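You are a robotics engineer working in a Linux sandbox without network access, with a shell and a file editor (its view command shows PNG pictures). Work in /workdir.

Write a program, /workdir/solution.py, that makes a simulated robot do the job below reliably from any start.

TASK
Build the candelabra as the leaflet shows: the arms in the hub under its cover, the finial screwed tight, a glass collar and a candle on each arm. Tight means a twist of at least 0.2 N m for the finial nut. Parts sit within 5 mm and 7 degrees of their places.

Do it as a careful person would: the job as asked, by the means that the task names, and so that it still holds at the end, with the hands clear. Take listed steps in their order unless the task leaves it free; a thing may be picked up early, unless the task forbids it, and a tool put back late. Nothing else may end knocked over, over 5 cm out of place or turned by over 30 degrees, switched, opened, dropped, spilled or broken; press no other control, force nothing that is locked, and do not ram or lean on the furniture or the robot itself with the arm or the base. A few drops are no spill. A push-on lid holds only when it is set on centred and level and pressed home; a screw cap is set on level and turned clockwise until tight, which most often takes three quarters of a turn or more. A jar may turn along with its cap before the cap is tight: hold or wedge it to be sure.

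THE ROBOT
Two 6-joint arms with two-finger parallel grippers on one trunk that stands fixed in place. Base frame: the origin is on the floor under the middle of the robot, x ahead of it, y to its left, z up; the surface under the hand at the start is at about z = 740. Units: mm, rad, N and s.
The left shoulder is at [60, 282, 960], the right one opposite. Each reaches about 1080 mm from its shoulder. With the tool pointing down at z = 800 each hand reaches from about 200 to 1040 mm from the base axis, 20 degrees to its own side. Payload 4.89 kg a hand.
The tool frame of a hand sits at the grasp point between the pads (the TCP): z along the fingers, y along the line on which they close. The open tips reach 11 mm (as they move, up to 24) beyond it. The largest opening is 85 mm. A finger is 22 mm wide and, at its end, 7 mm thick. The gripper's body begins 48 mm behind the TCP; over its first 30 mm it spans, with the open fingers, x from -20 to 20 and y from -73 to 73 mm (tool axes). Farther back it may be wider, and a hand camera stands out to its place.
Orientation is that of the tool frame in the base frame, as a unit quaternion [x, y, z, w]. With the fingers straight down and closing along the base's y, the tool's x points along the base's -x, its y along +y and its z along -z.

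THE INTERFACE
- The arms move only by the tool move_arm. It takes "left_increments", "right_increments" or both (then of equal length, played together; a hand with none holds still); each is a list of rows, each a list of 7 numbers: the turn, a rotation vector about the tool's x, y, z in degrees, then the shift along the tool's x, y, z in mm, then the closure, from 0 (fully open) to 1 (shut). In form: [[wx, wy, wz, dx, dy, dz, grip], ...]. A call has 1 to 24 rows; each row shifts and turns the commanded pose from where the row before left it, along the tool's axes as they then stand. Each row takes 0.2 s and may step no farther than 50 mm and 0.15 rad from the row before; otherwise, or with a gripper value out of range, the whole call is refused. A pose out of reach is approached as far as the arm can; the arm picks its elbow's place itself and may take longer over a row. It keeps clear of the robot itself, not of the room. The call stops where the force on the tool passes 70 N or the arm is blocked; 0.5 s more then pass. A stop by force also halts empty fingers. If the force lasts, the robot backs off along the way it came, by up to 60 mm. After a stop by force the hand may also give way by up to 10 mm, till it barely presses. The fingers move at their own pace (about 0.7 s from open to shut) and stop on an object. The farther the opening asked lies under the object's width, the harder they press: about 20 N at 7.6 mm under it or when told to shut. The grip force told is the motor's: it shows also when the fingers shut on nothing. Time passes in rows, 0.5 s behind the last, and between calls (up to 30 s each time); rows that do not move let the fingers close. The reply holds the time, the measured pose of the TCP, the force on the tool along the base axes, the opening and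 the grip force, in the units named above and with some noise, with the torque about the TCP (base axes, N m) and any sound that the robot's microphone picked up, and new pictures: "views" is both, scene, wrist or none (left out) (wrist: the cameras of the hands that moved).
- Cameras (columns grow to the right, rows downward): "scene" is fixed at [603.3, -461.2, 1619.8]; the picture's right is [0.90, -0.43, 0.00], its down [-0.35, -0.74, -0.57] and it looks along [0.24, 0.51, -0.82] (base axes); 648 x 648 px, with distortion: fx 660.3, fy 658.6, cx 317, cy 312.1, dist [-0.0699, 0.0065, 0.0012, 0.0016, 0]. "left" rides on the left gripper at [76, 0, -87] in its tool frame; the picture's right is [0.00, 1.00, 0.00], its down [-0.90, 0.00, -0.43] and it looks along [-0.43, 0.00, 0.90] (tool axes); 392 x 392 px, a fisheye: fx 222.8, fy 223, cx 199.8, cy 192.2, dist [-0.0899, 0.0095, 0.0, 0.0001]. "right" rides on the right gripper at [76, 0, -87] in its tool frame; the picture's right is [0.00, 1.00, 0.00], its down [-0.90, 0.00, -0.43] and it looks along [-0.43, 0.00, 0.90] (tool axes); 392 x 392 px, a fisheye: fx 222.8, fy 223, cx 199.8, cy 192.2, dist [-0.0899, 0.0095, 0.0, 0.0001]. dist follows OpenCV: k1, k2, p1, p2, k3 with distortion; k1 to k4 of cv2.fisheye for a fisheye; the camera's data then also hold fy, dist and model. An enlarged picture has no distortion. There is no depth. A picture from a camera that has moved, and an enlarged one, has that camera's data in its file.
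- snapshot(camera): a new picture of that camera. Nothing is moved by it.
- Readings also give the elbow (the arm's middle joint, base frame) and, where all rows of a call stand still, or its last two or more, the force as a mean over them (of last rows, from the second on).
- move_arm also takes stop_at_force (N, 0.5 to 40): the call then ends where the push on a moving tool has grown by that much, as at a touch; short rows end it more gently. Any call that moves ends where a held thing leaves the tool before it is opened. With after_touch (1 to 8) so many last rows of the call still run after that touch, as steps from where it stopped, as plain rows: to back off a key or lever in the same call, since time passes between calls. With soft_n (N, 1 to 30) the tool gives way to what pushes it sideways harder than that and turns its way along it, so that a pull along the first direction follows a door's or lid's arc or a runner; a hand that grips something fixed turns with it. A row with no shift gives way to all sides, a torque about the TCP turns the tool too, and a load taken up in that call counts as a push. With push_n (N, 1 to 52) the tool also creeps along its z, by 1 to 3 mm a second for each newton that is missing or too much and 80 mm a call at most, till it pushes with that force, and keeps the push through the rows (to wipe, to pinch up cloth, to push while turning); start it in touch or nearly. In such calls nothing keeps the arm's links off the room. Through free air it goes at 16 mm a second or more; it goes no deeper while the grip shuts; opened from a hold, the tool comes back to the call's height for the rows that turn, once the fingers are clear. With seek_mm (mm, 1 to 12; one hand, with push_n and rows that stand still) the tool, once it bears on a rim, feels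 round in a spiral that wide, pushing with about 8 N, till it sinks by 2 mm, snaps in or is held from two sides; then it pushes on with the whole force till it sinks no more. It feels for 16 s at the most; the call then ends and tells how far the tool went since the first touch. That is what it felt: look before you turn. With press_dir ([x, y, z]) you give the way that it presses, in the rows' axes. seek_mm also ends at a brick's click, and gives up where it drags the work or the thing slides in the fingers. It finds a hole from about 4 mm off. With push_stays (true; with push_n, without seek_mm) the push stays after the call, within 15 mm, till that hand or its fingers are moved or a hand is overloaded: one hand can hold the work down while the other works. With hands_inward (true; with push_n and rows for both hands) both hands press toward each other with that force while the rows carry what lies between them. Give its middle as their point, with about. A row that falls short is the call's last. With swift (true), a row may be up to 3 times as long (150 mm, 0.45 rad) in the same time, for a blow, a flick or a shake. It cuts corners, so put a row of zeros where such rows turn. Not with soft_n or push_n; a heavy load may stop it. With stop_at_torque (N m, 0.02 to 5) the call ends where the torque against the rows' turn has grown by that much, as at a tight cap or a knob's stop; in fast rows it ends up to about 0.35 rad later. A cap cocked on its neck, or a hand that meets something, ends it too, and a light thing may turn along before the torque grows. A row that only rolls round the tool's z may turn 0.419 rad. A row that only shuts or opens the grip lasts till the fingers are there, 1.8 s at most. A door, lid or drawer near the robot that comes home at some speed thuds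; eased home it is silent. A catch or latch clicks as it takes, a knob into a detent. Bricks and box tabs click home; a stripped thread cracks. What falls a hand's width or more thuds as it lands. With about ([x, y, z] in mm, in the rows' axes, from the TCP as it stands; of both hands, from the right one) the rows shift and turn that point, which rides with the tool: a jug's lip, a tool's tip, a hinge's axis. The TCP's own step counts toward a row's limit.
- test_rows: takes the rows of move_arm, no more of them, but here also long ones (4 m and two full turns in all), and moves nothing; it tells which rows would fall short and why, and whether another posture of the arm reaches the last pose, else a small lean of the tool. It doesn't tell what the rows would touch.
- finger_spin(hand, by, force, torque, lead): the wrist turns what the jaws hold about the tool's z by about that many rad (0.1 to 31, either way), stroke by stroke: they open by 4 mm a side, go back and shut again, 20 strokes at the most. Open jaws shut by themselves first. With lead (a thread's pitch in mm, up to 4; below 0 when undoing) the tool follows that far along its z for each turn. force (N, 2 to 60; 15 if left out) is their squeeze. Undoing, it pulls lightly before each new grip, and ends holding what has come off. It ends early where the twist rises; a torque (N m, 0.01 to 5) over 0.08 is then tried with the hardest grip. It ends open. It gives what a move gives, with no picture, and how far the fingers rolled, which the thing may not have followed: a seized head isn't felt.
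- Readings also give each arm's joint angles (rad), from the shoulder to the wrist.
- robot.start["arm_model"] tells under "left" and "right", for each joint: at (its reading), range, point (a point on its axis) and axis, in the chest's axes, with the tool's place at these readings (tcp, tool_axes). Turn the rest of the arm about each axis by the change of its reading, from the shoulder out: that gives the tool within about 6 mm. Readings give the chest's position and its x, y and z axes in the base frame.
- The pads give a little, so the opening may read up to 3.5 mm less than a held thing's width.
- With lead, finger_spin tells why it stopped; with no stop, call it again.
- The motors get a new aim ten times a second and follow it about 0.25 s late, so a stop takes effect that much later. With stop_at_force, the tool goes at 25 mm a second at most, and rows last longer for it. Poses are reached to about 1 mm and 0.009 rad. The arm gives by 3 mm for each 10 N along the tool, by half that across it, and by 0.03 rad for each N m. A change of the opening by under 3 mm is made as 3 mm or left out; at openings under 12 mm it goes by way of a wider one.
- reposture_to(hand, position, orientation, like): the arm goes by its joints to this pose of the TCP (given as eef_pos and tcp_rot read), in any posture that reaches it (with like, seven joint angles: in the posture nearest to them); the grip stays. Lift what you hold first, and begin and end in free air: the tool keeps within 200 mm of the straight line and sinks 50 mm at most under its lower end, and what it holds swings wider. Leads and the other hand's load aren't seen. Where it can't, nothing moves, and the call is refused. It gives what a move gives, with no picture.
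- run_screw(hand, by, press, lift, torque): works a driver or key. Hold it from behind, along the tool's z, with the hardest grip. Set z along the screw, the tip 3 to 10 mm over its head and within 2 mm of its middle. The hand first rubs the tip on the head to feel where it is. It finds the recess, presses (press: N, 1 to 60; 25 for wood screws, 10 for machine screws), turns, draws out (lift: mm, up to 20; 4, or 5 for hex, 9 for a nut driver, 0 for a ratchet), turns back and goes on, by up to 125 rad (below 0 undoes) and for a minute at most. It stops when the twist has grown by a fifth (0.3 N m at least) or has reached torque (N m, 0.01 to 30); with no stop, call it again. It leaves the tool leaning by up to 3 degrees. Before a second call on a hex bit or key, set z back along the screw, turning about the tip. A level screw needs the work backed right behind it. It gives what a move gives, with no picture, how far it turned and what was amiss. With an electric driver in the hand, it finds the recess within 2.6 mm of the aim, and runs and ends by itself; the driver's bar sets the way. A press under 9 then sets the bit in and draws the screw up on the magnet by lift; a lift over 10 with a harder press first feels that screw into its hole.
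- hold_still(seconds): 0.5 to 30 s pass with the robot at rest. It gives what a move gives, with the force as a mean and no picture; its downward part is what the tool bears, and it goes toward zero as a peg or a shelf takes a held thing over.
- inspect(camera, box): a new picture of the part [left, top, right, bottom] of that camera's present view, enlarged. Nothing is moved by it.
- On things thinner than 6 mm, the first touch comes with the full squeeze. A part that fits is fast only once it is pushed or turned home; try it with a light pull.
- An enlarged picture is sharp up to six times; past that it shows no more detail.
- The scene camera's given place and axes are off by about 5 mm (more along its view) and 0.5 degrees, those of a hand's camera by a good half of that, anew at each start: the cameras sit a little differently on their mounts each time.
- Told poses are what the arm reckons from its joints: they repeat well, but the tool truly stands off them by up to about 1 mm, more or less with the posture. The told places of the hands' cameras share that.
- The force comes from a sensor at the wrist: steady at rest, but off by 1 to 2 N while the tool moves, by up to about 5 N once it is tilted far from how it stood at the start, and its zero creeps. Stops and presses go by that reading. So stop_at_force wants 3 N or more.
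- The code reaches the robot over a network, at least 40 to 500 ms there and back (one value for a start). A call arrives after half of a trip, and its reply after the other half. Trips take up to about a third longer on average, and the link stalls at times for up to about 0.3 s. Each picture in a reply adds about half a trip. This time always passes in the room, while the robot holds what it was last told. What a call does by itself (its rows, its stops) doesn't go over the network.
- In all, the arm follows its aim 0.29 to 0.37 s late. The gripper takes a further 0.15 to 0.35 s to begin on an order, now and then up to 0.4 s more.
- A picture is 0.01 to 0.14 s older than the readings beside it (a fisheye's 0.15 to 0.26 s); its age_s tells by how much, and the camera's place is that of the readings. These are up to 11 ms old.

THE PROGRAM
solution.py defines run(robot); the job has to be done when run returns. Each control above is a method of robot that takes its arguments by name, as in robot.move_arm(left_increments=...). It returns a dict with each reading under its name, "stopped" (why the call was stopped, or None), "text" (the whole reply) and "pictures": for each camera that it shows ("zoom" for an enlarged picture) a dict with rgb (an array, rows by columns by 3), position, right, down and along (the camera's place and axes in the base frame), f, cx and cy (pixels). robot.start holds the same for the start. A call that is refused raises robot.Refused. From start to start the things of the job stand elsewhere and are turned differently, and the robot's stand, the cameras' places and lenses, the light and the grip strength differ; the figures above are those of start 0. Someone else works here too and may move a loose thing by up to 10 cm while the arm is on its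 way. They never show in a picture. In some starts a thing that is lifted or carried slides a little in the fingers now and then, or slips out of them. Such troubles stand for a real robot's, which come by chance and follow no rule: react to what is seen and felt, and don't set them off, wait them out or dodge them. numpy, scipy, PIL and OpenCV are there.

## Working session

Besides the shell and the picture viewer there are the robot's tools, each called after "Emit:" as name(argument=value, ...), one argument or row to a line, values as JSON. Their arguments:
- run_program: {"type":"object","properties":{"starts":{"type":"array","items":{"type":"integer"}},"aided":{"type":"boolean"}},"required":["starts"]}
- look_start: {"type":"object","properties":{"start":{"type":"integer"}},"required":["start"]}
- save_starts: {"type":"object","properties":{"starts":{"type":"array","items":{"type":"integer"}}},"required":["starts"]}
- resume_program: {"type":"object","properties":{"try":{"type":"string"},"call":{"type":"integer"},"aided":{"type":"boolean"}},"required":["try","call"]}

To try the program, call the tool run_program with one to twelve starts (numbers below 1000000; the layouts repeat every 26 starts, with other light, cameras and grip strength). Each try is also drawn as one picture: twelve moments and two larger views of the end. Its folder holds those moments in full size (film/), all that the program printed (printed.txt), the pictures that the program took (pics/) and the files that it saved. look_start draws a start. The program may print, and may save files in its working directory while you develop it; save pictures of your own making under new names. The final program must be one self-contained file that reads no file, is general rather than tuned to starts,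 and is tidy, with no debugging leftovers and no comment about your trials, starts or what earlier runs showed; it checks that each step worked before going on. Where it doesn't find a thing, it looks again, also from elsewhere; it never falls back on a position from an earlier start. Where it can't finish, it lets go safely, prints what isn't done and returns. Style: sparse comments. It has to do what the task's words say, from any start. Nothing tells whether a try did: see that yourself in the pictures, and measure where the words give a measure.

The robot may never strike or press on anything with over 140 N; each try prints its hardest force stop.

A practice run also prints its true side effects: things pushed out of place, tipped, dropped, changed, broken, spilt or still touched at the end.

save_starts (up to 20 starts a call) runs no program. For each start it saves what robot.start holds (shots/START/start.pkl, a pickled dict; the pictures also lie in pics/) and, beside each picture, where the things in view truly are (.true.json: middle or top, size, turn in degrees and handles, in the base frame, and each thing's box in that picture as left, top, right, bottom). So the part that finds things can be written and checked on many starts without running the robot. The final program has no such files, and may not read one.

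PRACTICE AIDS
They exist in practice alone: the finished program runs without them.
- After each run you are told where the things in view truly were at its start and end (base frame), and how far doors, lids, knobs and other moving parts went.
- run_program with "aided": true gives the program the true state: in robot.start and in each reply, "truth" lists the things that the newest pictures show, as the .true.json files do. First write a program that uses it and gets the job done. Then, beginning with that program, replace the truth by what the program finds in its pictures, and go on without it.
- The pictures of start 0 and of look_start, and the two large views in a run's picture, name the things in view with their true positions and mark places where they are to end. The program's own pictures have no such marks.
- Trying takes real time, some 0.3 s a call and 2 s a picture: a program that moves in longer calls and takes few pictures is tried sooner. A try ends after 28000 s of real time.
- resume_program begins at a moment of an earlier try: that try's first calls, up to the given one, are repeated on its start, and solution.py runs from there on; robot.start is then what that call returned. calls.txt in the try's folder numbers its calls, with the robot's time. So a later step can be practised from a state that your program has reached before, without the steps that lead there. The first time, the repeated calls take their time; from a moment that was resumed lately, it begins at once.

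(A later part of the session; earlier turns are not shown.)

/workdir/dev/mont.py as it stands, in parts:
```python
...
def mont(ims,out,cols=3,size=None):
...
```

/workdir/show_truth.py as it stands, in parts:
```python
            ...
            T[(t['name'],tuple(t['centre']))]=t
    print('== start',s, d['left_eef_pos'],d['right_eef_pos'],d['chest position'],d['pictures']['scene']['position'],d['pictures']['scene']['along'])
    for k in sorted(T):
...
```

View /workdir/m1.png

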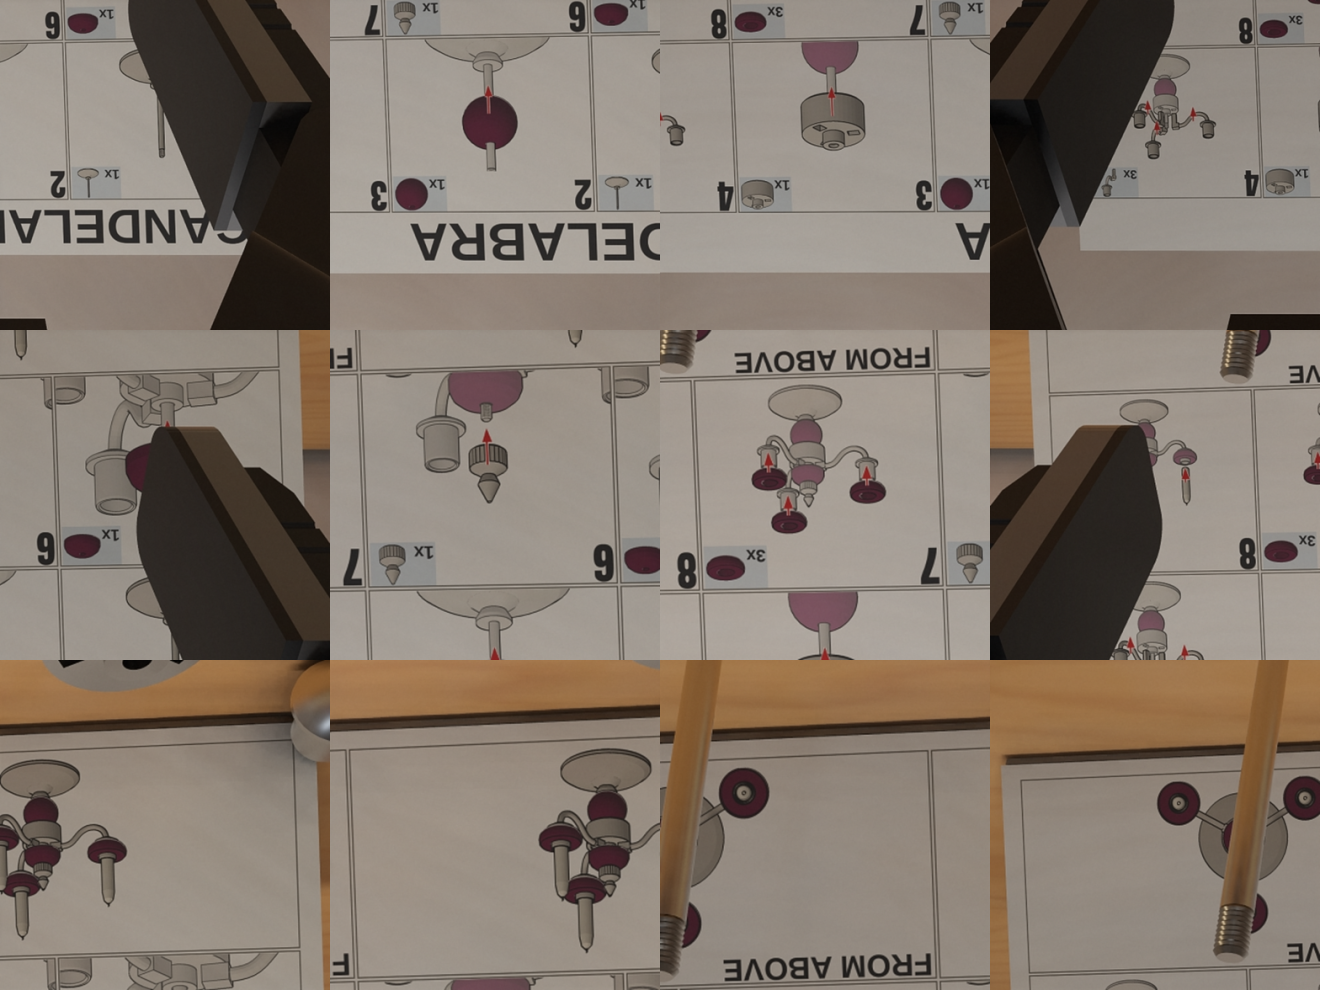

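View /workdir/m2.png

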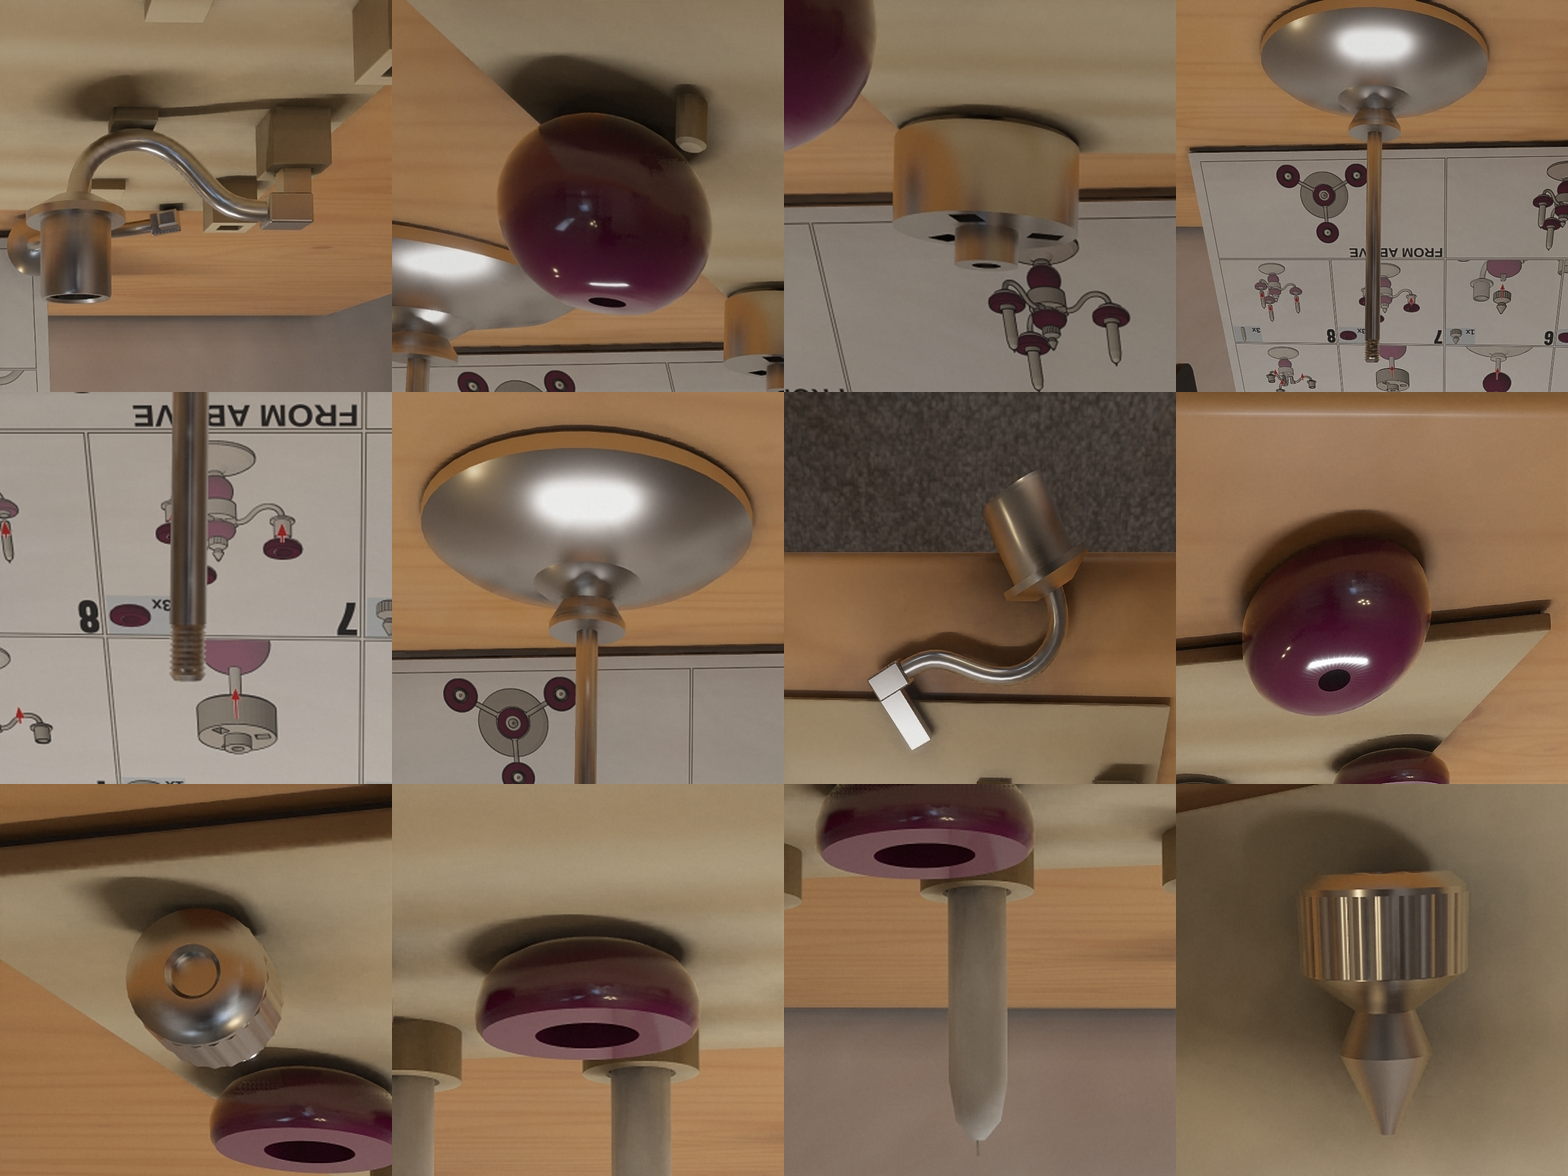

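```bash
cd /workdir; cat > dev/rect.py <<'EOF'
import numpy as np,cv2,pickle
A=np.array
def proj(p,P):
    d=P-p['position']; z=d@p['along']
    return np.stack([p['cx']+p['f']*(d@p['right'])/z,p['cy']+p['f']*(d@p['down'])/z],-1)
def rect(p,o,u,v,ur,vr,s=8,grid=5):
    us=np.arange(ur[0],ur[1],1/s); vs=np.arange(vr[1],vr[0],-1/s)
    P=A(o,float)+us[None,:,None]*A(u,float)+vs[:,None,None]*A(v,float)
    m=proj(p,P).astype(np.float32)
    im=cv2.remap(p['rgb'][...,::-1].copy(),m[...,0],m[...,1],cv2.INTER_CUBIC)
    ov=im.copy()
    for a in range(int(np.ceil(ur[0]/grid))*grid,ur[1],grid):
        x=int((a-ur[0])*s); cv2.line(ov,(x,0),(x,im.shape[0]),(0,255,0) if a%10==0 else (255,255,0),1)
    for a in range(int(np.ceil(vr[0]/grid))*grid,vr[1],grid):
        y=int((vr[1]-a)*s); cv2.line(ov,(0,y),(im.shape[1],y),(0,255,0) if a%10==0 else (255,255,0),1)
    im=cv2.addWeighted(im,.75,ov,.25,0)
    for a in range(int(np.ceil(ur[0]/10))*10,ur[1],10): cv2.putText(im,str(a),(int((a-ur[0])*s),12),0,.4,(255,255,255))
    for a in range(int(np.ceil(vr[0]/10))*10,vr[1],10): cv2.putText(im,str(a),(0,int((vr[1]-a)*s)),0,.4,(255,255,255))
    return im
def L(run,n):
    import glob
    return pickle.load(open(glob.glob(f'/workdir/runs/{run:03d}_*/z{n:03d}.pkl')[0],'rb'))
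EOF
cat > /tmp/a.py <<'EOF'
import sys; sys.path.insert(0,'/workdir/dev')
from rect import *; from mont import mont
a=rect(L(4,12),[786,451,784],[0,-1,0],[0,0,1],(-60,60),(-45,45),s=7)
t=np.radians(120)
b=rect(L(4,18),[628,431,756],[np.cos(t),np.sin(t),0],[-np.sin(t),np.cos(t),0],(-60,60),(-45,45),s=7)
mont([a,b],'/workdir/m1.png',2)
EOF
python3 /tmp/a.py
```

```text
(no output)
```

View /workdir/m1.png

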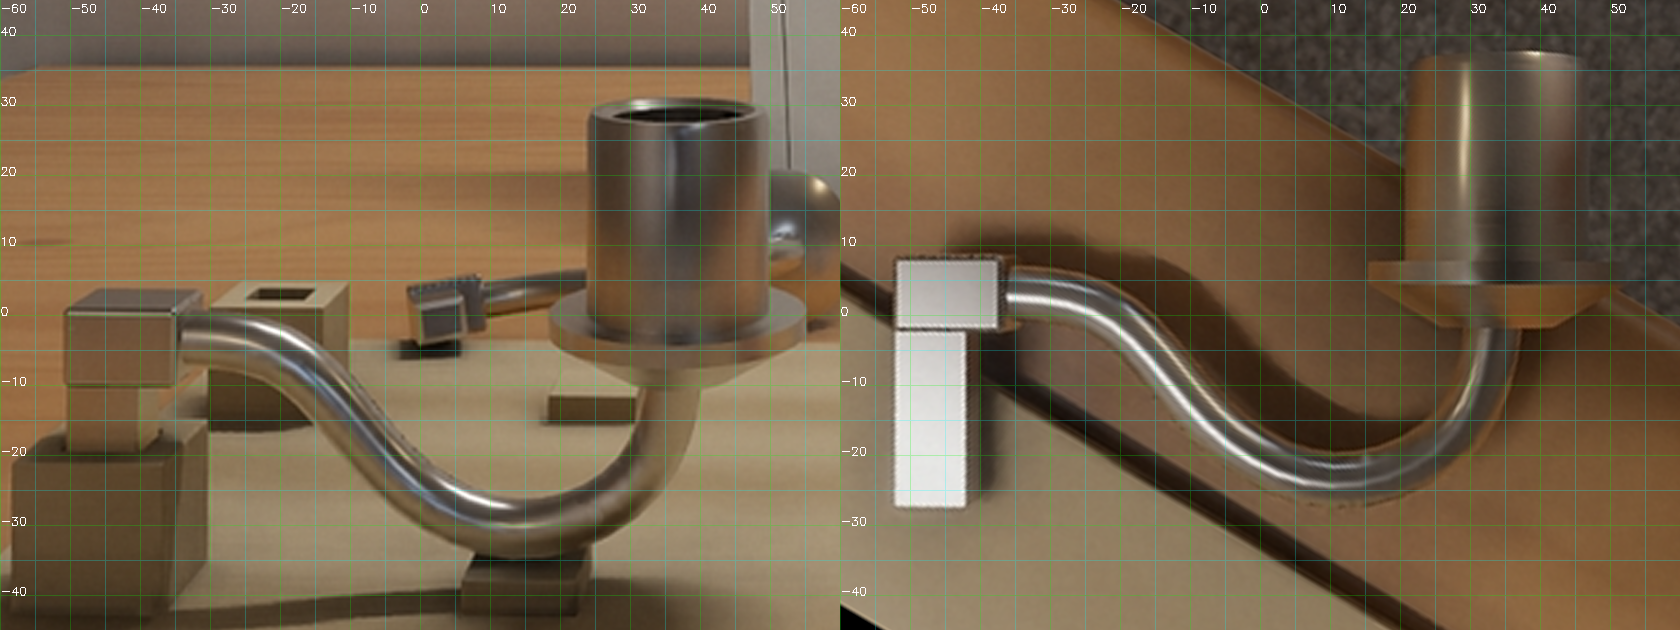

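```bash
cd /workdir; cat > /tmp/a.py <<'EOF'
import sys; sys.path.insert(0,'/workdir/dev')
from rect import *; from mont import mont
def side(n,c,w,h0,h1,s):
    p=L(4,n); d=A(c,float)-p['position']; d[2]=0; d/=np.linalg.norm(d)
    return rect(p,c,[d[1],-d[0],0],[0,0,1],(-w,w),(h0,h1),s=s)
ims=[side(13,[736,297,748],32,-10,54,8),side(14,[893,303,748],32,-10,54,8),side(17,[866,149,740],64,-30,98,4),side(21,[823,-183,748],32,-20,44,8),side(22,[886,-163,748],32,40,104,8)]
t=np.radians(5)
ims.append(rect(L(4,23),[727,-262,761],[-np.sin(t),np.cos(t),0],[np.cos(t),np.sin(t),0],(-25,25),(-25,25),s=10))
mont(ims,'/workdir/m1.png',3)
EOF
python3 /tmp/a.py
```

```text
(no output)
```

View /workdir/m1.png

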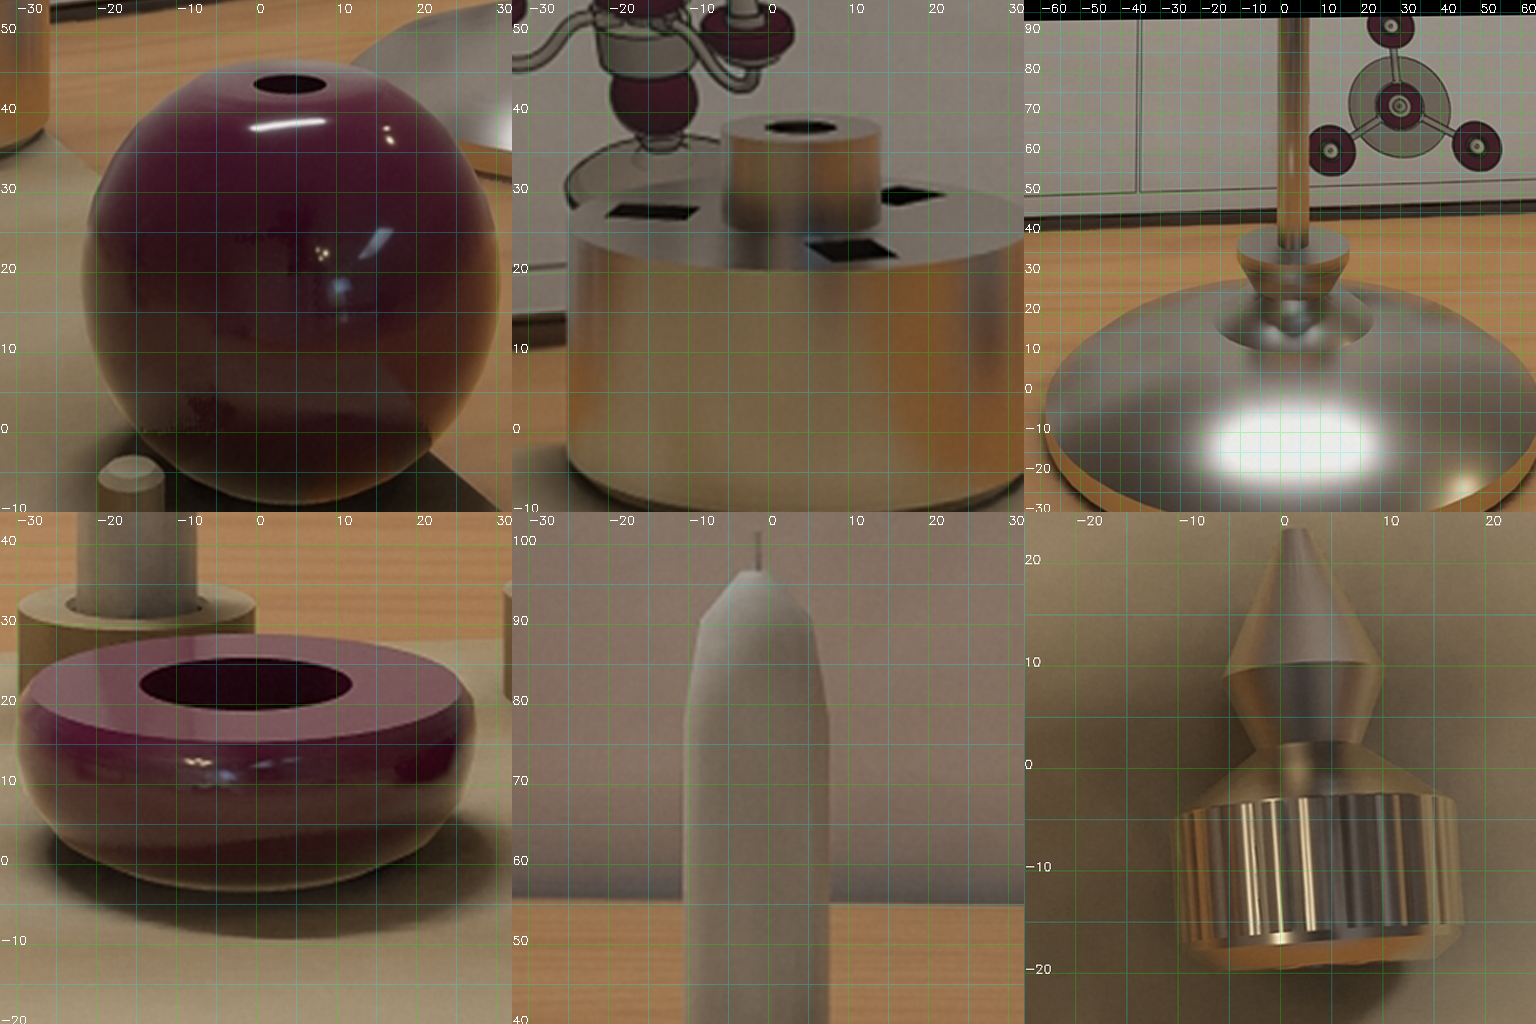

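```bash
cd /workdir; cat > dev/a_geom.py <<'EOF'
import numpy as np
import cv2
from scipy import ndimage
from scipy.interpolate import CubicSpline
from scipy.spatial.transform import Rotation

HANDS = ('left', 'right')
OTHER = {'left': 'right', 'right': 'left'}
EX, EY, EZ = np.eye(3)
DOWN = np.diag([-1.0, 1.0, -1.0])
TABLE = 740.0
BOARD = 748.0


# ---------------------------------------------------------------- geometry

def norm(v):
    return np.linalg.norm(v, axis=-1)


def unit(v):
    v = np.asarray(v, float)
    return v / np.maximum(norm(v), 1e-9)[..., None]


def rot(axis, degrees):
    v = np.radians(np.asarray(degrees, float))[..., None] * np.asarray(axis, float)
    return Rotation.from_rotvec(v.reshape(-1, 3)).as_matrix().reshape(v.shape[:-1] + (3, 3))


def pose(R=np.eye(3), p=(0, 0, 0)):
    R, p = np.asarray(R, float), np.asarray(p, float)
    T = np.zeros(np.broadcast_shapes(R.shape[:-2], p.shape[:-1]) + (4, 4))
    T[..., :3, :3], T[..., :3, 3], T[..., 3, 3] = R, p, 1
    return T


def inv(T):
    Rt = np.swapaxes(T[..., :3, :3], -1, -2)
    return pose(Rt, -(Rt @ T[..., :3, 3:])[..., 0])


def apply(T, P):
    P = np.asarray(P, float)
    if P.ndim == 1:
        return T[..., :3, :3] @ P + T[..., :3, 3]
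    return P @ np.swapaxes(T[..., :3, :3], -1, -2) + T[..., None, :3, 3]


def moved(T, d):
    return pose(T[..., :3, :3], T[..., :3, 3] + d)


def turned(T, v, about):
    R = Rotation.from_rotvec(v).as_matrix()
    return pose(R, about - R @ about) @ T


def turn_between(A, B):
    return Rotation.from_matrix(B[:3, :3] @ A[:3, :3].T).as_rotvec()


def swing(a, b):
    c = np.cross(a, b)
    return unit(c) * np.arctan2(norm(c), np.dot(a, b))


def angle(a, b):
    return np.degrees(np.arccos(np.clip(np.sum(unit(a) * unit(b), -1), -1, 1)))


def heading(v):
    return np.degrees(np.arctan2(v[..., 1], v[..., 0]))


def level(degrees):
    return rot(EZ, degrees) @ EX


def line(A, B, step=40.0, turn=0.14):
    v, d = turn_between(A, B), B[:3, 3] - A[:3, 3]
    n = max(1, int(np.ceil(max(norm(d) / step, norm(v) / turn))))
    s = np.arange(1, n + 1)[:, None] / n
    return pose(Rotation.from_rotvec(s * v).as_matrix() @ A[:3, :3], A[:3, 3] + s * d)


def lattice(*axes):
    return np.stack(np.meshgrid(*axes, indexing='ij'), -1).reshape(-1, len(axes)).astype(float)


class Chain:
    """Kinematics of one arm, in the elbow-up posture that it starts in."""
    UPPER, FORE, ASIDE, WRIST, TOOL = 425.0, 392.0, 135.0, 100.0, 242.0

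    def __init__(self, hand, start):
        model = start['arm_model'][hand]
        self.side = 1 if hand == 'left' else -1
        self.base = np.add(start['chest position'], model['point'][0])
        self.limits = np.degrees(np.delete(model['range'], 2, 0))

    def forward(self, q):
        s = self.side
        q1, q2, q3, q4, q5, q6 = np.moveaxis(q, -1, 0)
        plane = rot(EZ, -s * q1)
        elbow = self.UPPER * rot(EY, q2) @ EZ
        wrist = elbow + self.FORE * rot(EY, q2 + q3) @ EZ
        pitch = rot(EY, q2 + q3 - q4)
        knuckle = wrist - s * self.ASIDE * EY
        links = np.stack([elbow, wrist, knuckle, knuckle + self.WRIST * pitch @ EX], -2)
        links = links @ np.swapaxes(plane, -1, -2) + self.base
        R = plane @ pitch @ rot(EX, s * (q5 - 90)) @ rot(EZ, s * q6) @ DOWN
        return pose(R, links[..., 3, :] + self.TOOL * R[..., 2]), links

    def inverse(self, T):
        """Joint angles in degrees, and the slack: under 0 the pose is out of reach, from 1 on it is easy."""
        s, R = self.side, T[..., :3, :3]
        w = T[..., :3, 3] - self.TOOL * R[..., 2] - self.base
        r = np.sqrt(np.maximum(w[..., 0] ** 2 + w[..., 1] ** 2 - self.ASIDE ** 2, 1))
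        yaw = heading(w) + np.degrees(np.arctan2(s * self.ASIDE, r))
        R = rot(EZ, -yaw) @ R
        bend = np.degrees(np.arcsin(np.clip(R[..., 1, 2], -1, 1)))
        pitch = np.degrees(np.arctan2(-R[..., 0, 2], -R[..., 2, 2]))
        roll = heading((rot(EX, -bend) @ rot(EY, -pitch) @ R @ DOWN)[..., 0])
        x = r - self.WRIST * np.cos(np.radians(pitch))
        z = w[..., 2] + self.WRIST * np.sin(np.radians(pitch))
        span = np.hypot(x, z)
        fold = np.arccos(np.clip((span ** 2 - self.UPPER ** 2 - self.FORE ** 2) / (2 * self.UPPER * self.FORE), -1, 1))
        lift = np.arctan2(x, z) - np.arctan2(self.FORE * np.sin(fold), self.UPPER + self.FORE * np.cos(fold))
        lift, fold = np.degrees(lift), np.degrees(fold)
        q = np.stack([-s * yaw, lift, fold, lift + fold - pitch, 90 + s * bend, s * roll], -1)
        room = np.minimum(q - self.limits[:, 0], self.limits[:, 1] - q).min(-1)
        slack = np.min([(self.UPPER + self.FORE - 10 - span) / 50, (span - 300) / 50, (room - 4) / 20,
                        (68 - np.abs(bend)) / 25, (110 - np.abs(pitch)) / 10], 0)
        return q, slack
EOF
cat > /tmp/a.py <<'EOF'
exec(open('/workdir/dev/a_geom.py').read())
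import pickle
for s in (0,11,5):
  d=pickle.load(open(f'/workdir/shots/{s}/start.pkl','rb'))
  for h in HANDS:
    c=Chain(h,d); q=np.degrees(np.delete(d[h+'_joint angles'],2)); T,l=c.forward(q); print(T[:3,3]-d[h+'_eef_pos'], c.inverse(T)[0]-q)
c=Chain('right',d); q=np.degrees([0.141, 0.714, 0.871, 1.41, 1.543, 0.138]); T,l=c.forward(q); print(T[:3,3],Rotation.from_matrix(T[:3,:3]).as_quat(), c.inverse(T)[0]-q)
c=Chain('left',d); q=np.degrees([-0.155, 0.6, 1.061, 1.494, 1.597, -0.154]); T,l=c.forward(q); print(T[:3,3],Rotation.from_matrix(T[:3,:3]).as_quat(), c.inverse(T)[0]-q)
EOF
python3 /tmp/a.py
cat > dev/base.py <<'EOF'
import pickle, os
A=np.array
def down(yaw=0,lean=0,roll=0):
    return rot(EZ,yaw)@rot(EY,-lean)@DOWN@rot(EZ,roll)
CAM=pose(np.array([[0,1,0],[-.9028,0,-.43],[-.43,0,.9028]]).T,[76,0,-87])
class Bot:
    def __init__(s,robot):
        s.r=robot;s.last=dict(robot.start);s.grip={'left':0,'right':0};s.n=0
        s.ch={h:Chain(h,robot.start) for h in HANDS}
    def T(s,h): return pose(Rotation.from_quat(s.last[h+'_tcp_rot']).as_matrix(),s.last[h+'_eef_pos'])
    def call(s,name,**k):
        r=getattr(s.r,name)(**k); s.last.update(r); return r
    def follow(s,h,path,**k):
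        P=np.concatenate([s.T(h)[None],path]); D=inv(P[:-1])@P[1:]
        rows=np.c_[np.degrees(Rotation.from_matrix(D[:,:3,:3]).as_rotvec()),D[:,:3,3],np.full(len(D),s.grip[h])].tolist()
        for i in range(0,len(rows),24):
            r=s.call('move_arm',**{h+'_increments':rows[i:i+24]},**k)
            if r['stopped']: print('STOP',r['stopped']);break
        return r
    def go(s,h,T,step=40,**k): return s.follow(h,line(s.T(h),T,step),**k)
    def jgo(s,h,T):
        c=s.ch[h]; q0,_=c.inverse(s.T(h)); q1,sl=c.inverse(T)
        if sl<0: print('SLACK',sl,q1)
        n=2
        while True:
            P=c.forward(q0+np.linspace(0,1,n+1)[:,None]*(q1-q0))[0]; D=inv(P[:-1])@P[1:]
            if norm(D[:,:3,3]).max()<45 and Rotation.from_matrix(D[:,:3,:3]).magnitude().max()<.14: break
            n+=1
        return s.follow(h,P[1:])
    def close(s,h,g):
        s.grip[h]=g
        r=s.call('move_arm',**{h+'_increments':[[0,0,0,0,0,0,g]]}); return r
    def rest(s,t=.5): return s.call('hold_still',seconds=t)
    def say(s,h,tag=''):
        l=s.last; print(tag,h,l['time_s'],l[h+'_eef_pos'],'F',l[h+'_wrist_force'],'M',l[h+'_ft_torque'],'open',l[h+'_opening'],l[h+'_grip_force'],l['stopped'])
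    def zoom(s,h,box,tag=''):
        r=s.r.inspect(camera=h,box=[float(b) for b in box]); p=r['pictures']['zoom']
        p['tools']={k:s.T(k) for k in HANDS}; p['open']={k:s.last[k+'_opening'] for k in HANDS}; p['hand']=h; p['truth']=r.get('truth'); p['tag']=tag
        pickle.dump(p,open(f'z{s.n:03d}.pkl','wb')); s.n+=1
        return p
    def look(s,h,P,size,tag=''):
        c=s.r.start['pictures'][h]; T=s.T(h)@CAM; q=apply(inv(T),P)
        r=np.hypot(q[0],q[1]); th=np.arctan2(r,q[2]); k=c['dist']
        d=th*(1+k[0]*th**2+k[1]*th**4+k[2]*th**6+k[3]*th**8)/max(r,1e-9)
        u=A([c['cx']+c['f']*d*q[0],c['cy']+c['fy']*d*q[1]])
        w=max(33,c['f']*np.arctan(size/2/norm(q))); u=np.clip(u,w,392-w)
        return s.zoom(h,[u[0]-w,u[1]-w,u[0]+w,u[1]+w],tag)
    def aim(s,target,dist,R):
        return pose(R,A(target)-dist*R@CAM[:3,2]-R@CAM[:3,3])
EOF
cat > dev/exp3.py <<'EOF'
def run(robot):
    b=Bot(robot)
    C=A([720,-20,1050.])
    # right camera looks level along heading 30 at the left gripper
    Rr=down(30,90-25.5+51,0)
    Rr=rot(EZ,30)@rot(EY,-90)@DOWN
    def viewer(dist,z=0):
        cam=C-dist*level(30)+z*EZ
        return pose(Rr,cam-Rr@CAM[:3,3])
    b.jgo('right',viewer(260))
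    b.jgo('left',pose(down(30),C)); b.rest(1)
    for g in (0,.2,.4,.6,.8,1):
        b.close('left',g); b.rest(); b.say('left',g)
        b.look('right',C+20*EZ,170,'grip front')
    b.close('left',0)
    b.look('right',C+130*EZ,340,'hand front')
    b.jgo('left',pose(down(-60),C)); b.rest(1)
    b.look('right',C+20*EZ,170,'grip side')
    b.look('right',C+130*EZ,340,'hand side')
    b.close('left',1)
    b.look('right',C+20*EZ,170,'grip side')
    b.close('left',0)
    b.jgo('right',viewer(220,-10))
    for name,p in (('bead',[736,297,778]),('hub',[893,303,780])):
        b.jgo('left',pose(down(0),A(p)+[0,0,120])); b.go('left',pose(down(0),p)); b.rest(); b.say('left','pre')
        b.close('left',1); b.say('left',name)
        b.go('left',pose(down(0),A(p)+[0,0,180])); b.rest(1); b.say('left','lifted')
        b.look('left',b.T('left')[:3,3]-10*EZ,90,name)
        b.jgo('left',pose(down(30),C)); b.rest(1)
        b.look('right',C-10*EZ,75,name)
        b.go('left',pose(down(30,-40),C)); b.rest(1)
        b.look('right',C-10*EZ,75,name)
        b.jgo('left',pose(down(0),A(p)+[0,0,180])); b.go('left',pose(down(0),A(p)+[0,0,10]))
        b.go('left',pose(down(0),A(p)-[0,0,5]),stop_at_force=4); b.say('left','down'); b.close('left',0)
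        b.go('left',pose(down(0),A(p)+[0,0,180]))
    # move the foot
    p=A([866,149,885.]); R=down(-15,25)
    b.jgo('left',pose(R,p+[0,0,100])); b.close('left',.5); b.go('left',pose(R,p)); b.rest(); b.say('left','pre'); b.close('left',1); b.say('left','foot')
    b.go('left',pose(R,p+[0,0,20])); b.rest(1); b.say('left','lifted')
    p=A([690,110,885.]); b.go('left',pose(R,p+[0,0,20]),20); b.go('left',pose(R,p-[0,0,5]),stop_at_force=4); b.say('left','down'); b.close('left',.5)
    b.go('left',pose(R,p+[0,0,100]))
EOF
cat dev/a_geom.py dev/base.py dev/exp3.py > solution.py
```

```text
[ 0.36005777 -0.98660314 -0.05991185] [-6.66133815e-16  9.32587341e-15 -2.84217094e-14 -1.42108547e-14
  0.00000000e+00 -6.93889390e-16]
[0.0746374  1.53751607 0.30635563] [ 0.00000000e+00 -1.42108547e-14  4.26325641e-14  2.84217094e-14
  0.00000000e+00 -3.55271368e-15]
[ 1.13657434 -0.34145534  0.44097445] [-7.10542736e-15 -7.10542736e-15  0.00000000e+00  0.00000000e+00
  0.00000000e+00 -7.10542736e-15]
[0.17192968 1.1808835  0.87415778] [2.66453526e-15 3.55271368e-15 1.42108547e-14 1.42108547e-14
 0.00000000e+00 3.55271368e-15]
[-0.41053732 -1.29631289 -0.43317492] [1.77635684e-15 6.21724894e-15 1.42108547e-14 2.84217094e-14
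 0.00000000e+00 0.00000000e+00]
[-0.35888233  1.50436712 -0.31434766] [ 3.55271368e-15  7.99360578e-15 -1.42108547e-14 -1.42108547e-14
  0.00000000e+00  5.32907052e-15]
[ 759.60325041 -177.56474479 1020.00287066] [-2.79618957e-04  9.96078810e-01  1.56005060e-03 -8.84561659e-02] [ 0.00000000e+00 -2.84217094e-14  6.39488462e-14  4.26325641e-14
  0.00000000e+00 -1.77635684e-15]
[ 760.4806176   399.21622691 1020.28190073] [ 5.94485958e-04  9.96430793e-01  6.68426923e-05 -8.44115917e-02] [ 0.00000000e+00  1.42108547e-14 -3.55271368e-14 -1.42108547e-14
  0.00000000e+00 -1.77635684e-15]
```

Emit:
run_program(
  starts=[0],
  aided=true,
)

```text
start 0: the program ran to its end; ended at 108 s after 78 calls; force stops 0; side effects: none; picture: runs/005_start0/film.png
truly, at the start (base frame, mm): candelabra foot middle [866.0, 149.0, 821.0], turned -130.0 degrees; glass bead middle [736.0, 297.0, 771.0], turned -71.0 degrees; hub cover middle [657.0, -151.0, 756.0], turned 37.0 degrees; arm hub middle [893.0, 303.0, 769.0], turned -147.0 degrees; candelabra arm middle [628.0, 431.0, 756.0], turned 120.0 degrees; glass collar middle [769.0, -82.0, 758.0], turned 180.0 degrees; short candle middle [873.0, -89.0, 795.0], turned -80.0 degrees; candelabra arm middle [786.0, 451.0, 784.0], turned -91.0 degrees; glass collar middle [823.0, -183.0, 758.0], turned -94.0 degrees; short candle middle [886.0, -163.0, 795.0], turned -80.0 degrees; candelabra arm middle [940.0, 435.0, 755.0], turned -75.0 degrees; glass collar middle [818.0, -261.0, 758.0], turned -80.0 degrees; short candle middle [900.0, -237.0, 795.0], turned -80.0 degrees; finial nut middle [727.0, -262.0, 761.0], turned 56.0 degrees; parts board middle [803.0, -178.0, 752.0], turned -80.0 degrees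; parts board middle [785.0, 399.0, 754.0], turned -91.0 degrees
truly, at the end (base frame, mm): candelabra foot middle [689.0, 110.0, 821.0], turned -133.0 degrees; glass bead middle [736.0, 297.0, 771.0], turned -71.0 degrees; hub cover middle [657.0, -151.0, 756.0], turned 37.0 degrees; arm hub middle [894.0, 303.0, 769.0], turned -147.0 degrees; candelabra arm middle [628.0, 431.0, 756.0], turned 120.0 degrees; glass collar middle [769.0, -82.0, 758.0], turned 180.0 degrees; short candle middle [873.0, -89.0, 795.0], turned -80.0 degrees; candelabra arm middle [786.0, 451.0, 784.0], turned -91.0 degrees; glass collar middle [823.0, -183.0, 758.0], turned -94.0 degrees; short candle middle [886.0, -163.0, 795.0], turned -80.0 degrees; candelabra arm middle [940.0, 435.0, 755.0], turned -75.0 degrees; glass collar middle [818.0, -261.0, 758.0], turned -80.0 degrees; short candle middle [900.0, -237.0, 795.0], turned -80.0 degrees; finial nut middle [727.0, -262.0, 761.0], turned 56.0 degrees; parts board middle [785.0, 399.0, 754.0], turned -91.0 degrees; parts board middle [803.0, -178.0, 752.0], turned -80.0 degrees
 1050.3] F [0.2, 0.1, 0.2] M [-0.02, 0.04, 0.01] open 51.2 0.0 None
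0.6 left 17.2 [719.4, -19.7, 1050.3] F [-0.1, -0.2, 0.0] M [0.03, -0.02, 0.01] open 34.4 0.1 None
0.8 left 19.8 [719.4, -19.7, 1050.3] F [0.2, -0.2, 0.2] M [0.03, 0.03, 0.01] open 17.3 0.1 None
1 left 22.4 [719.4, -19.7, 1050.3] F [-0.2, -0.1, 0.2] M [0.0, -0.01, 0.01] open 0.0 14.5 None
pre left 40.0 [735.6, 296.8, 778.1] F [0.0, -0.3, 0.1] M [0.03, 0.01, 0.01] open 85.1 0.0 None
bead left 42.1 [735.6, 296.9, 778.2] F [-0.3, 0.1, 0.3] M [0.0, -0.05, 0.01] open 49.3 20.1 None
lifted left 45.5 [736.0, 296.3, 957.9] F [-0.1, -0.2, -1.8] M [0.04, -0.02, -0.02] open 49.3 19.7 None
STOP stopped in row 1 (left hand): the force on the tool changed by as much as was asked; the commanded pose now lies on the row's line, as far along as the tool got
down left 60.5 [735.7, 296.9, 778.1] F [-0.1, -0.2, -1.6] M [0.03, -0.02, 0.01] open 49.3 19.9 stopped in row 1 (left hand): the force on the tool changed by as much as was asked; the commanded pose now lies on the row's line, as far along as the tool got
pre left 68.2 [892.9, 303.2, 778.9] F [-0.1, -0.3, 0.0] M [0.04, -0.01, 0.0] open 85.1 0.1 None
hub left 70.7 [892.9, 303.1, 779.1] F [-0.1, -0.2, 0.2] M [0.0, 0.01, 0.0] open 57.6 19.7 None
lifted left 74.0 [892.4, 302.1, 960.1] F [0.2, -0.3, -1.8] M [0.04, 0.04, 0.0] open 57.6 19.7 None
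STOP stopped in row 1 (left hand): the force on the tool changed by as much as was asked; the commanded pose now lies on the row's line, as far along as the tool got
down left 88.0 [893.5, 303.0, 779.1] F [0.1, -0.3, -1.7] M [0.04, 0.0, 0.01] open 57.6 20.1 stopped in row 1 (left hand): the force on the tool changed by as much as was asked; the commanded pose now lies on the row's line, as far along as the tool got
pre left 96.7 [866.9, 148.9, 885.2] F [0.5, -0.4, -0.6] M [0.05, -0.01, 0.06] open 42.4 0.1 None
foot left 98.2 [866.9, 149.1, 885.2] F [0.7, 0.3, -0.5] M [0.04, -0.01, 0.09] open 8.0 20.0 None
lifted left 100.9 [865.5, 149.0, 904.6] F [0.6, 0.1, -10.9] M [-0.02, 0.02, 0.01] open 8.0 19.9 None
STOP stopped in row 1 (left hand): the force on the tool changed by as much as was asked; the commanded pose now lies on the row's line, as far along as the tool got
down left 105.2 [690.8, 109.8, 885.9] F [0.2, 0.2, -10.2] M [-0.02, -0.04, 0.04] open 8.0 19.5 stopped in row 1 (left hand): the force on the tool changed by as much as was asked; the commanded pose now lies on the row's line, as far along as the tool got
```

```bash
cd /workdir; head -4 runs/005_start0/printed.txt | cut -c1-150; cat > /tmp/a.py <<'EOF'
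import sys; sys.path.insert(0,'/workdir/dev')
from rect import *; from mont import mont
def pl(n,ax,w,h0,h1,s,off=0):
    p=L(5,n); T=p['tools']['left']
    o=T[:3,3]+off*T[:3,1-ax]
    return rect(p,o,T[:3,ax],-T[:3,2],(-w,w),(h0,h1),s=s,grid=10)
ims=[pl(0,1,85,-40,110,3.4),pl(2,1,85,-40,110,3.4),pl(5,1,85,-40,110,3.4),pl(7,0,85,-40,110,3.4),pl(6,1,170,-30,270,1.7),pl(8,0,170,-30,270,1.7)]
mont(ims,'/workdir/m1.png',3)
EOF
python3 /tmp/a.py
```

```text
0 left 9.4 [719.4, -19.7, 1050.3] F [0.2, -0.2, 0.2] M [0.02, 0.03, 0.01] open 85.1 0.0 None
0.2 left 12.0 [719.4, -19.7, 1050.3] F [0.2, -0.2, 0.1] M [0.01, 0.03, 0.02] open 68.5 0.2 None
0.4 left 14.6 [719.4, -19.7, 1050.3] F [0.2, 0.1, 0.2] M [-0.02, 0.04, 0.01] open 51.2 0.0 None
0.6 left 17.2 [719.4, -19.7, 1050.3] F [-0.1, -0.2, 0.0] M [0.03, -0.02, 0.01] open 34.4 0.1 None
```

View /workdir/m1.png

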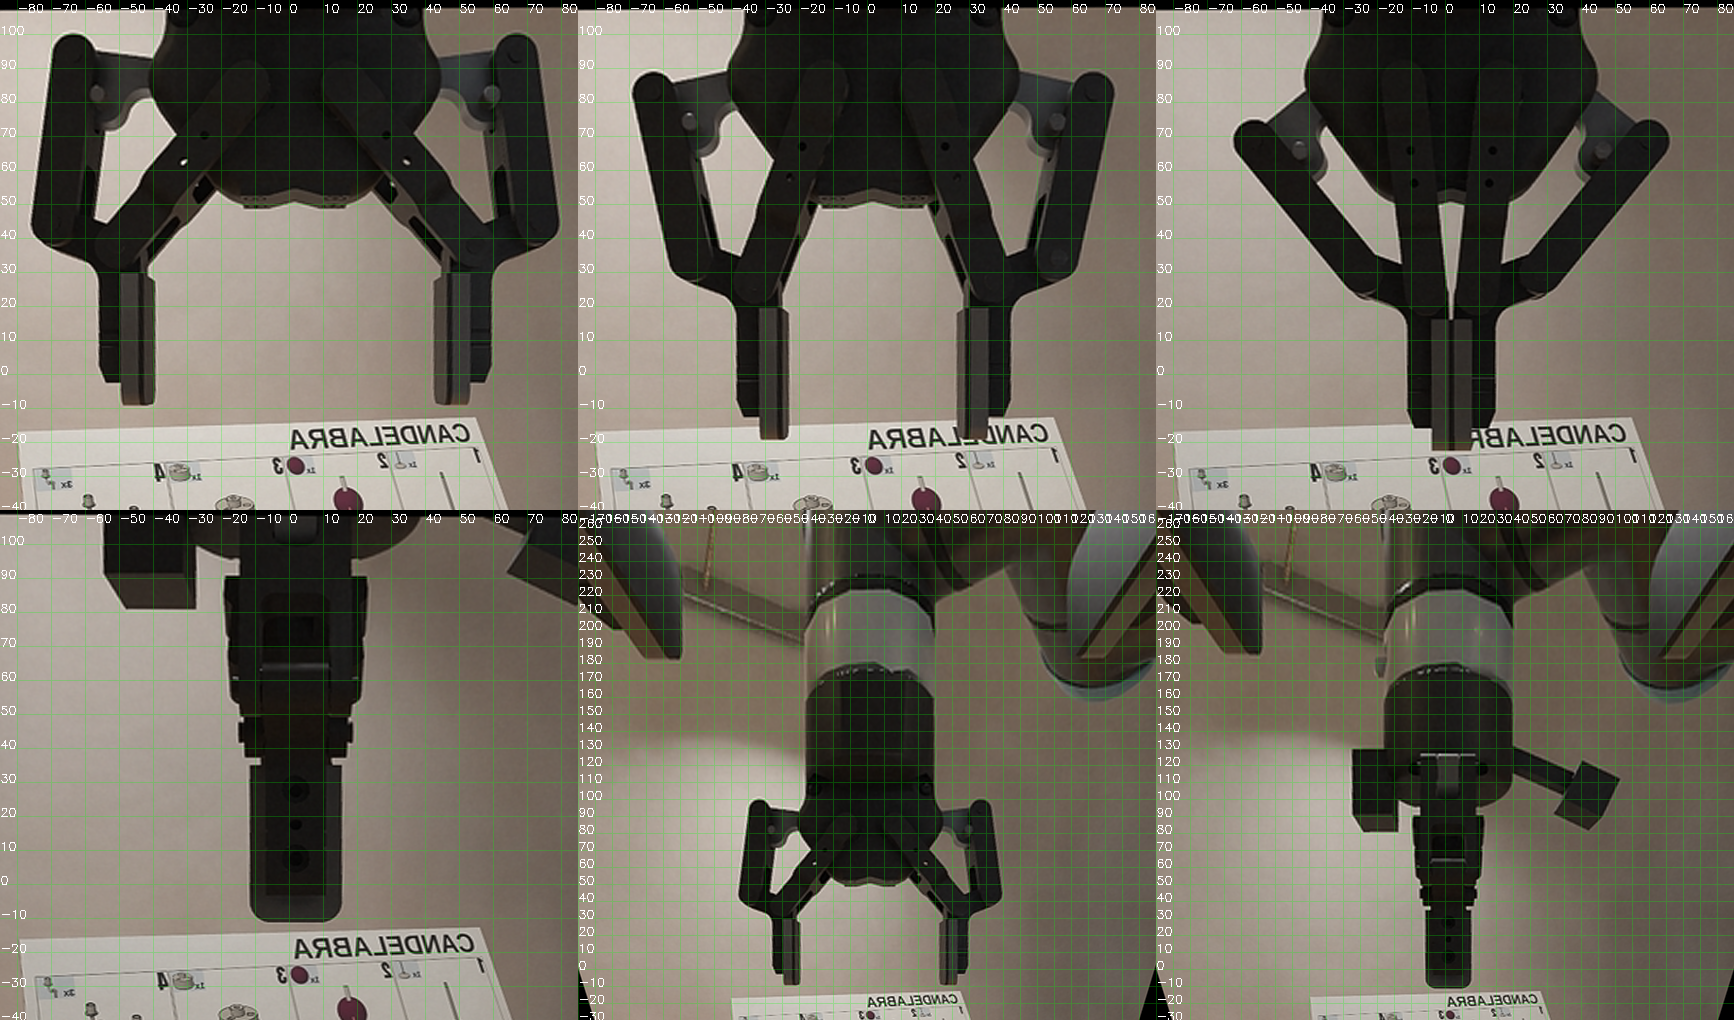

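```bash
cd /workdir; cat > dev/exp4.py <<'EOF'
def tip(w): return 11+np.sqrt(57.15**2-(w/2-5)**2)-43.1
def run(robot):
    b=Bot(robot)
    C=A([720,20,1050.])
    Rr=rot(EZ,-30)@rot(EY,-90)@DOWN
    def viewer(dist,z=0):
        cam=C-dist*level(-30)+z*EZ
        return pose(Rr,cam-Rr@CAM[:3,3])
    b.jgo('left',viewer(220,-15)); h='right'
    for name,p,w,yaw,zt in (('cover',[657,-151],54,-20,749.5),('collar',[769,-82],58,20,752),('candle',[886,-163],18,90,815),('finial',[727,-262],27,4,752)):
        p=A([*p,zt+tip(w)]); R=down(yaw)
        b.grip[h]=max(0,1-(w+20)/85)
        b.jgo(h,pose(R,p+[0,0,150])); b.go(h,pose(R,p)); b.rest(); b.say(h,'pre')
        b.close(h,1); b.say(h,name)
        b.go(h,pose(R,p+[0,0,180])); b.rest(1); b.say(h,'lifted')
        b.look(h,apply(b.T(h),[0,0,15]),90,name)
        C2=C+[0,0,45 if name=='candle' else 0]
        b.jgo(h,pose(down(-30),C2)); b.rest(1)
        b.look('left',C-15*EZ,75 if name!='candle' else 120,name)
        b.go(h,pose(down(-30,-40),C2)); b.rest(1)
        b.look('left',apply(b.T(h),[0,0,15 if name!='candle' else 75]),75,name)
        b.jgo(h,pose(R,p+[0,0,180])); b.go(h,pose(R,p+[0,0,30]));b.rest(); b.go(h,pose(R,p+[0,0,30]))
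        b.go(h,pose(R,p-[0,0,5]),stop_at_force=4); b.say(h,'down'); b.close(h,max(0,1-(w+20)/85))
        b.go(h,pose(R,p+[0,0,180]))
EOF
cat dev/a_geom.py dev/base.py dev/exp4.py > solution.py
```

```text
(no output)
```

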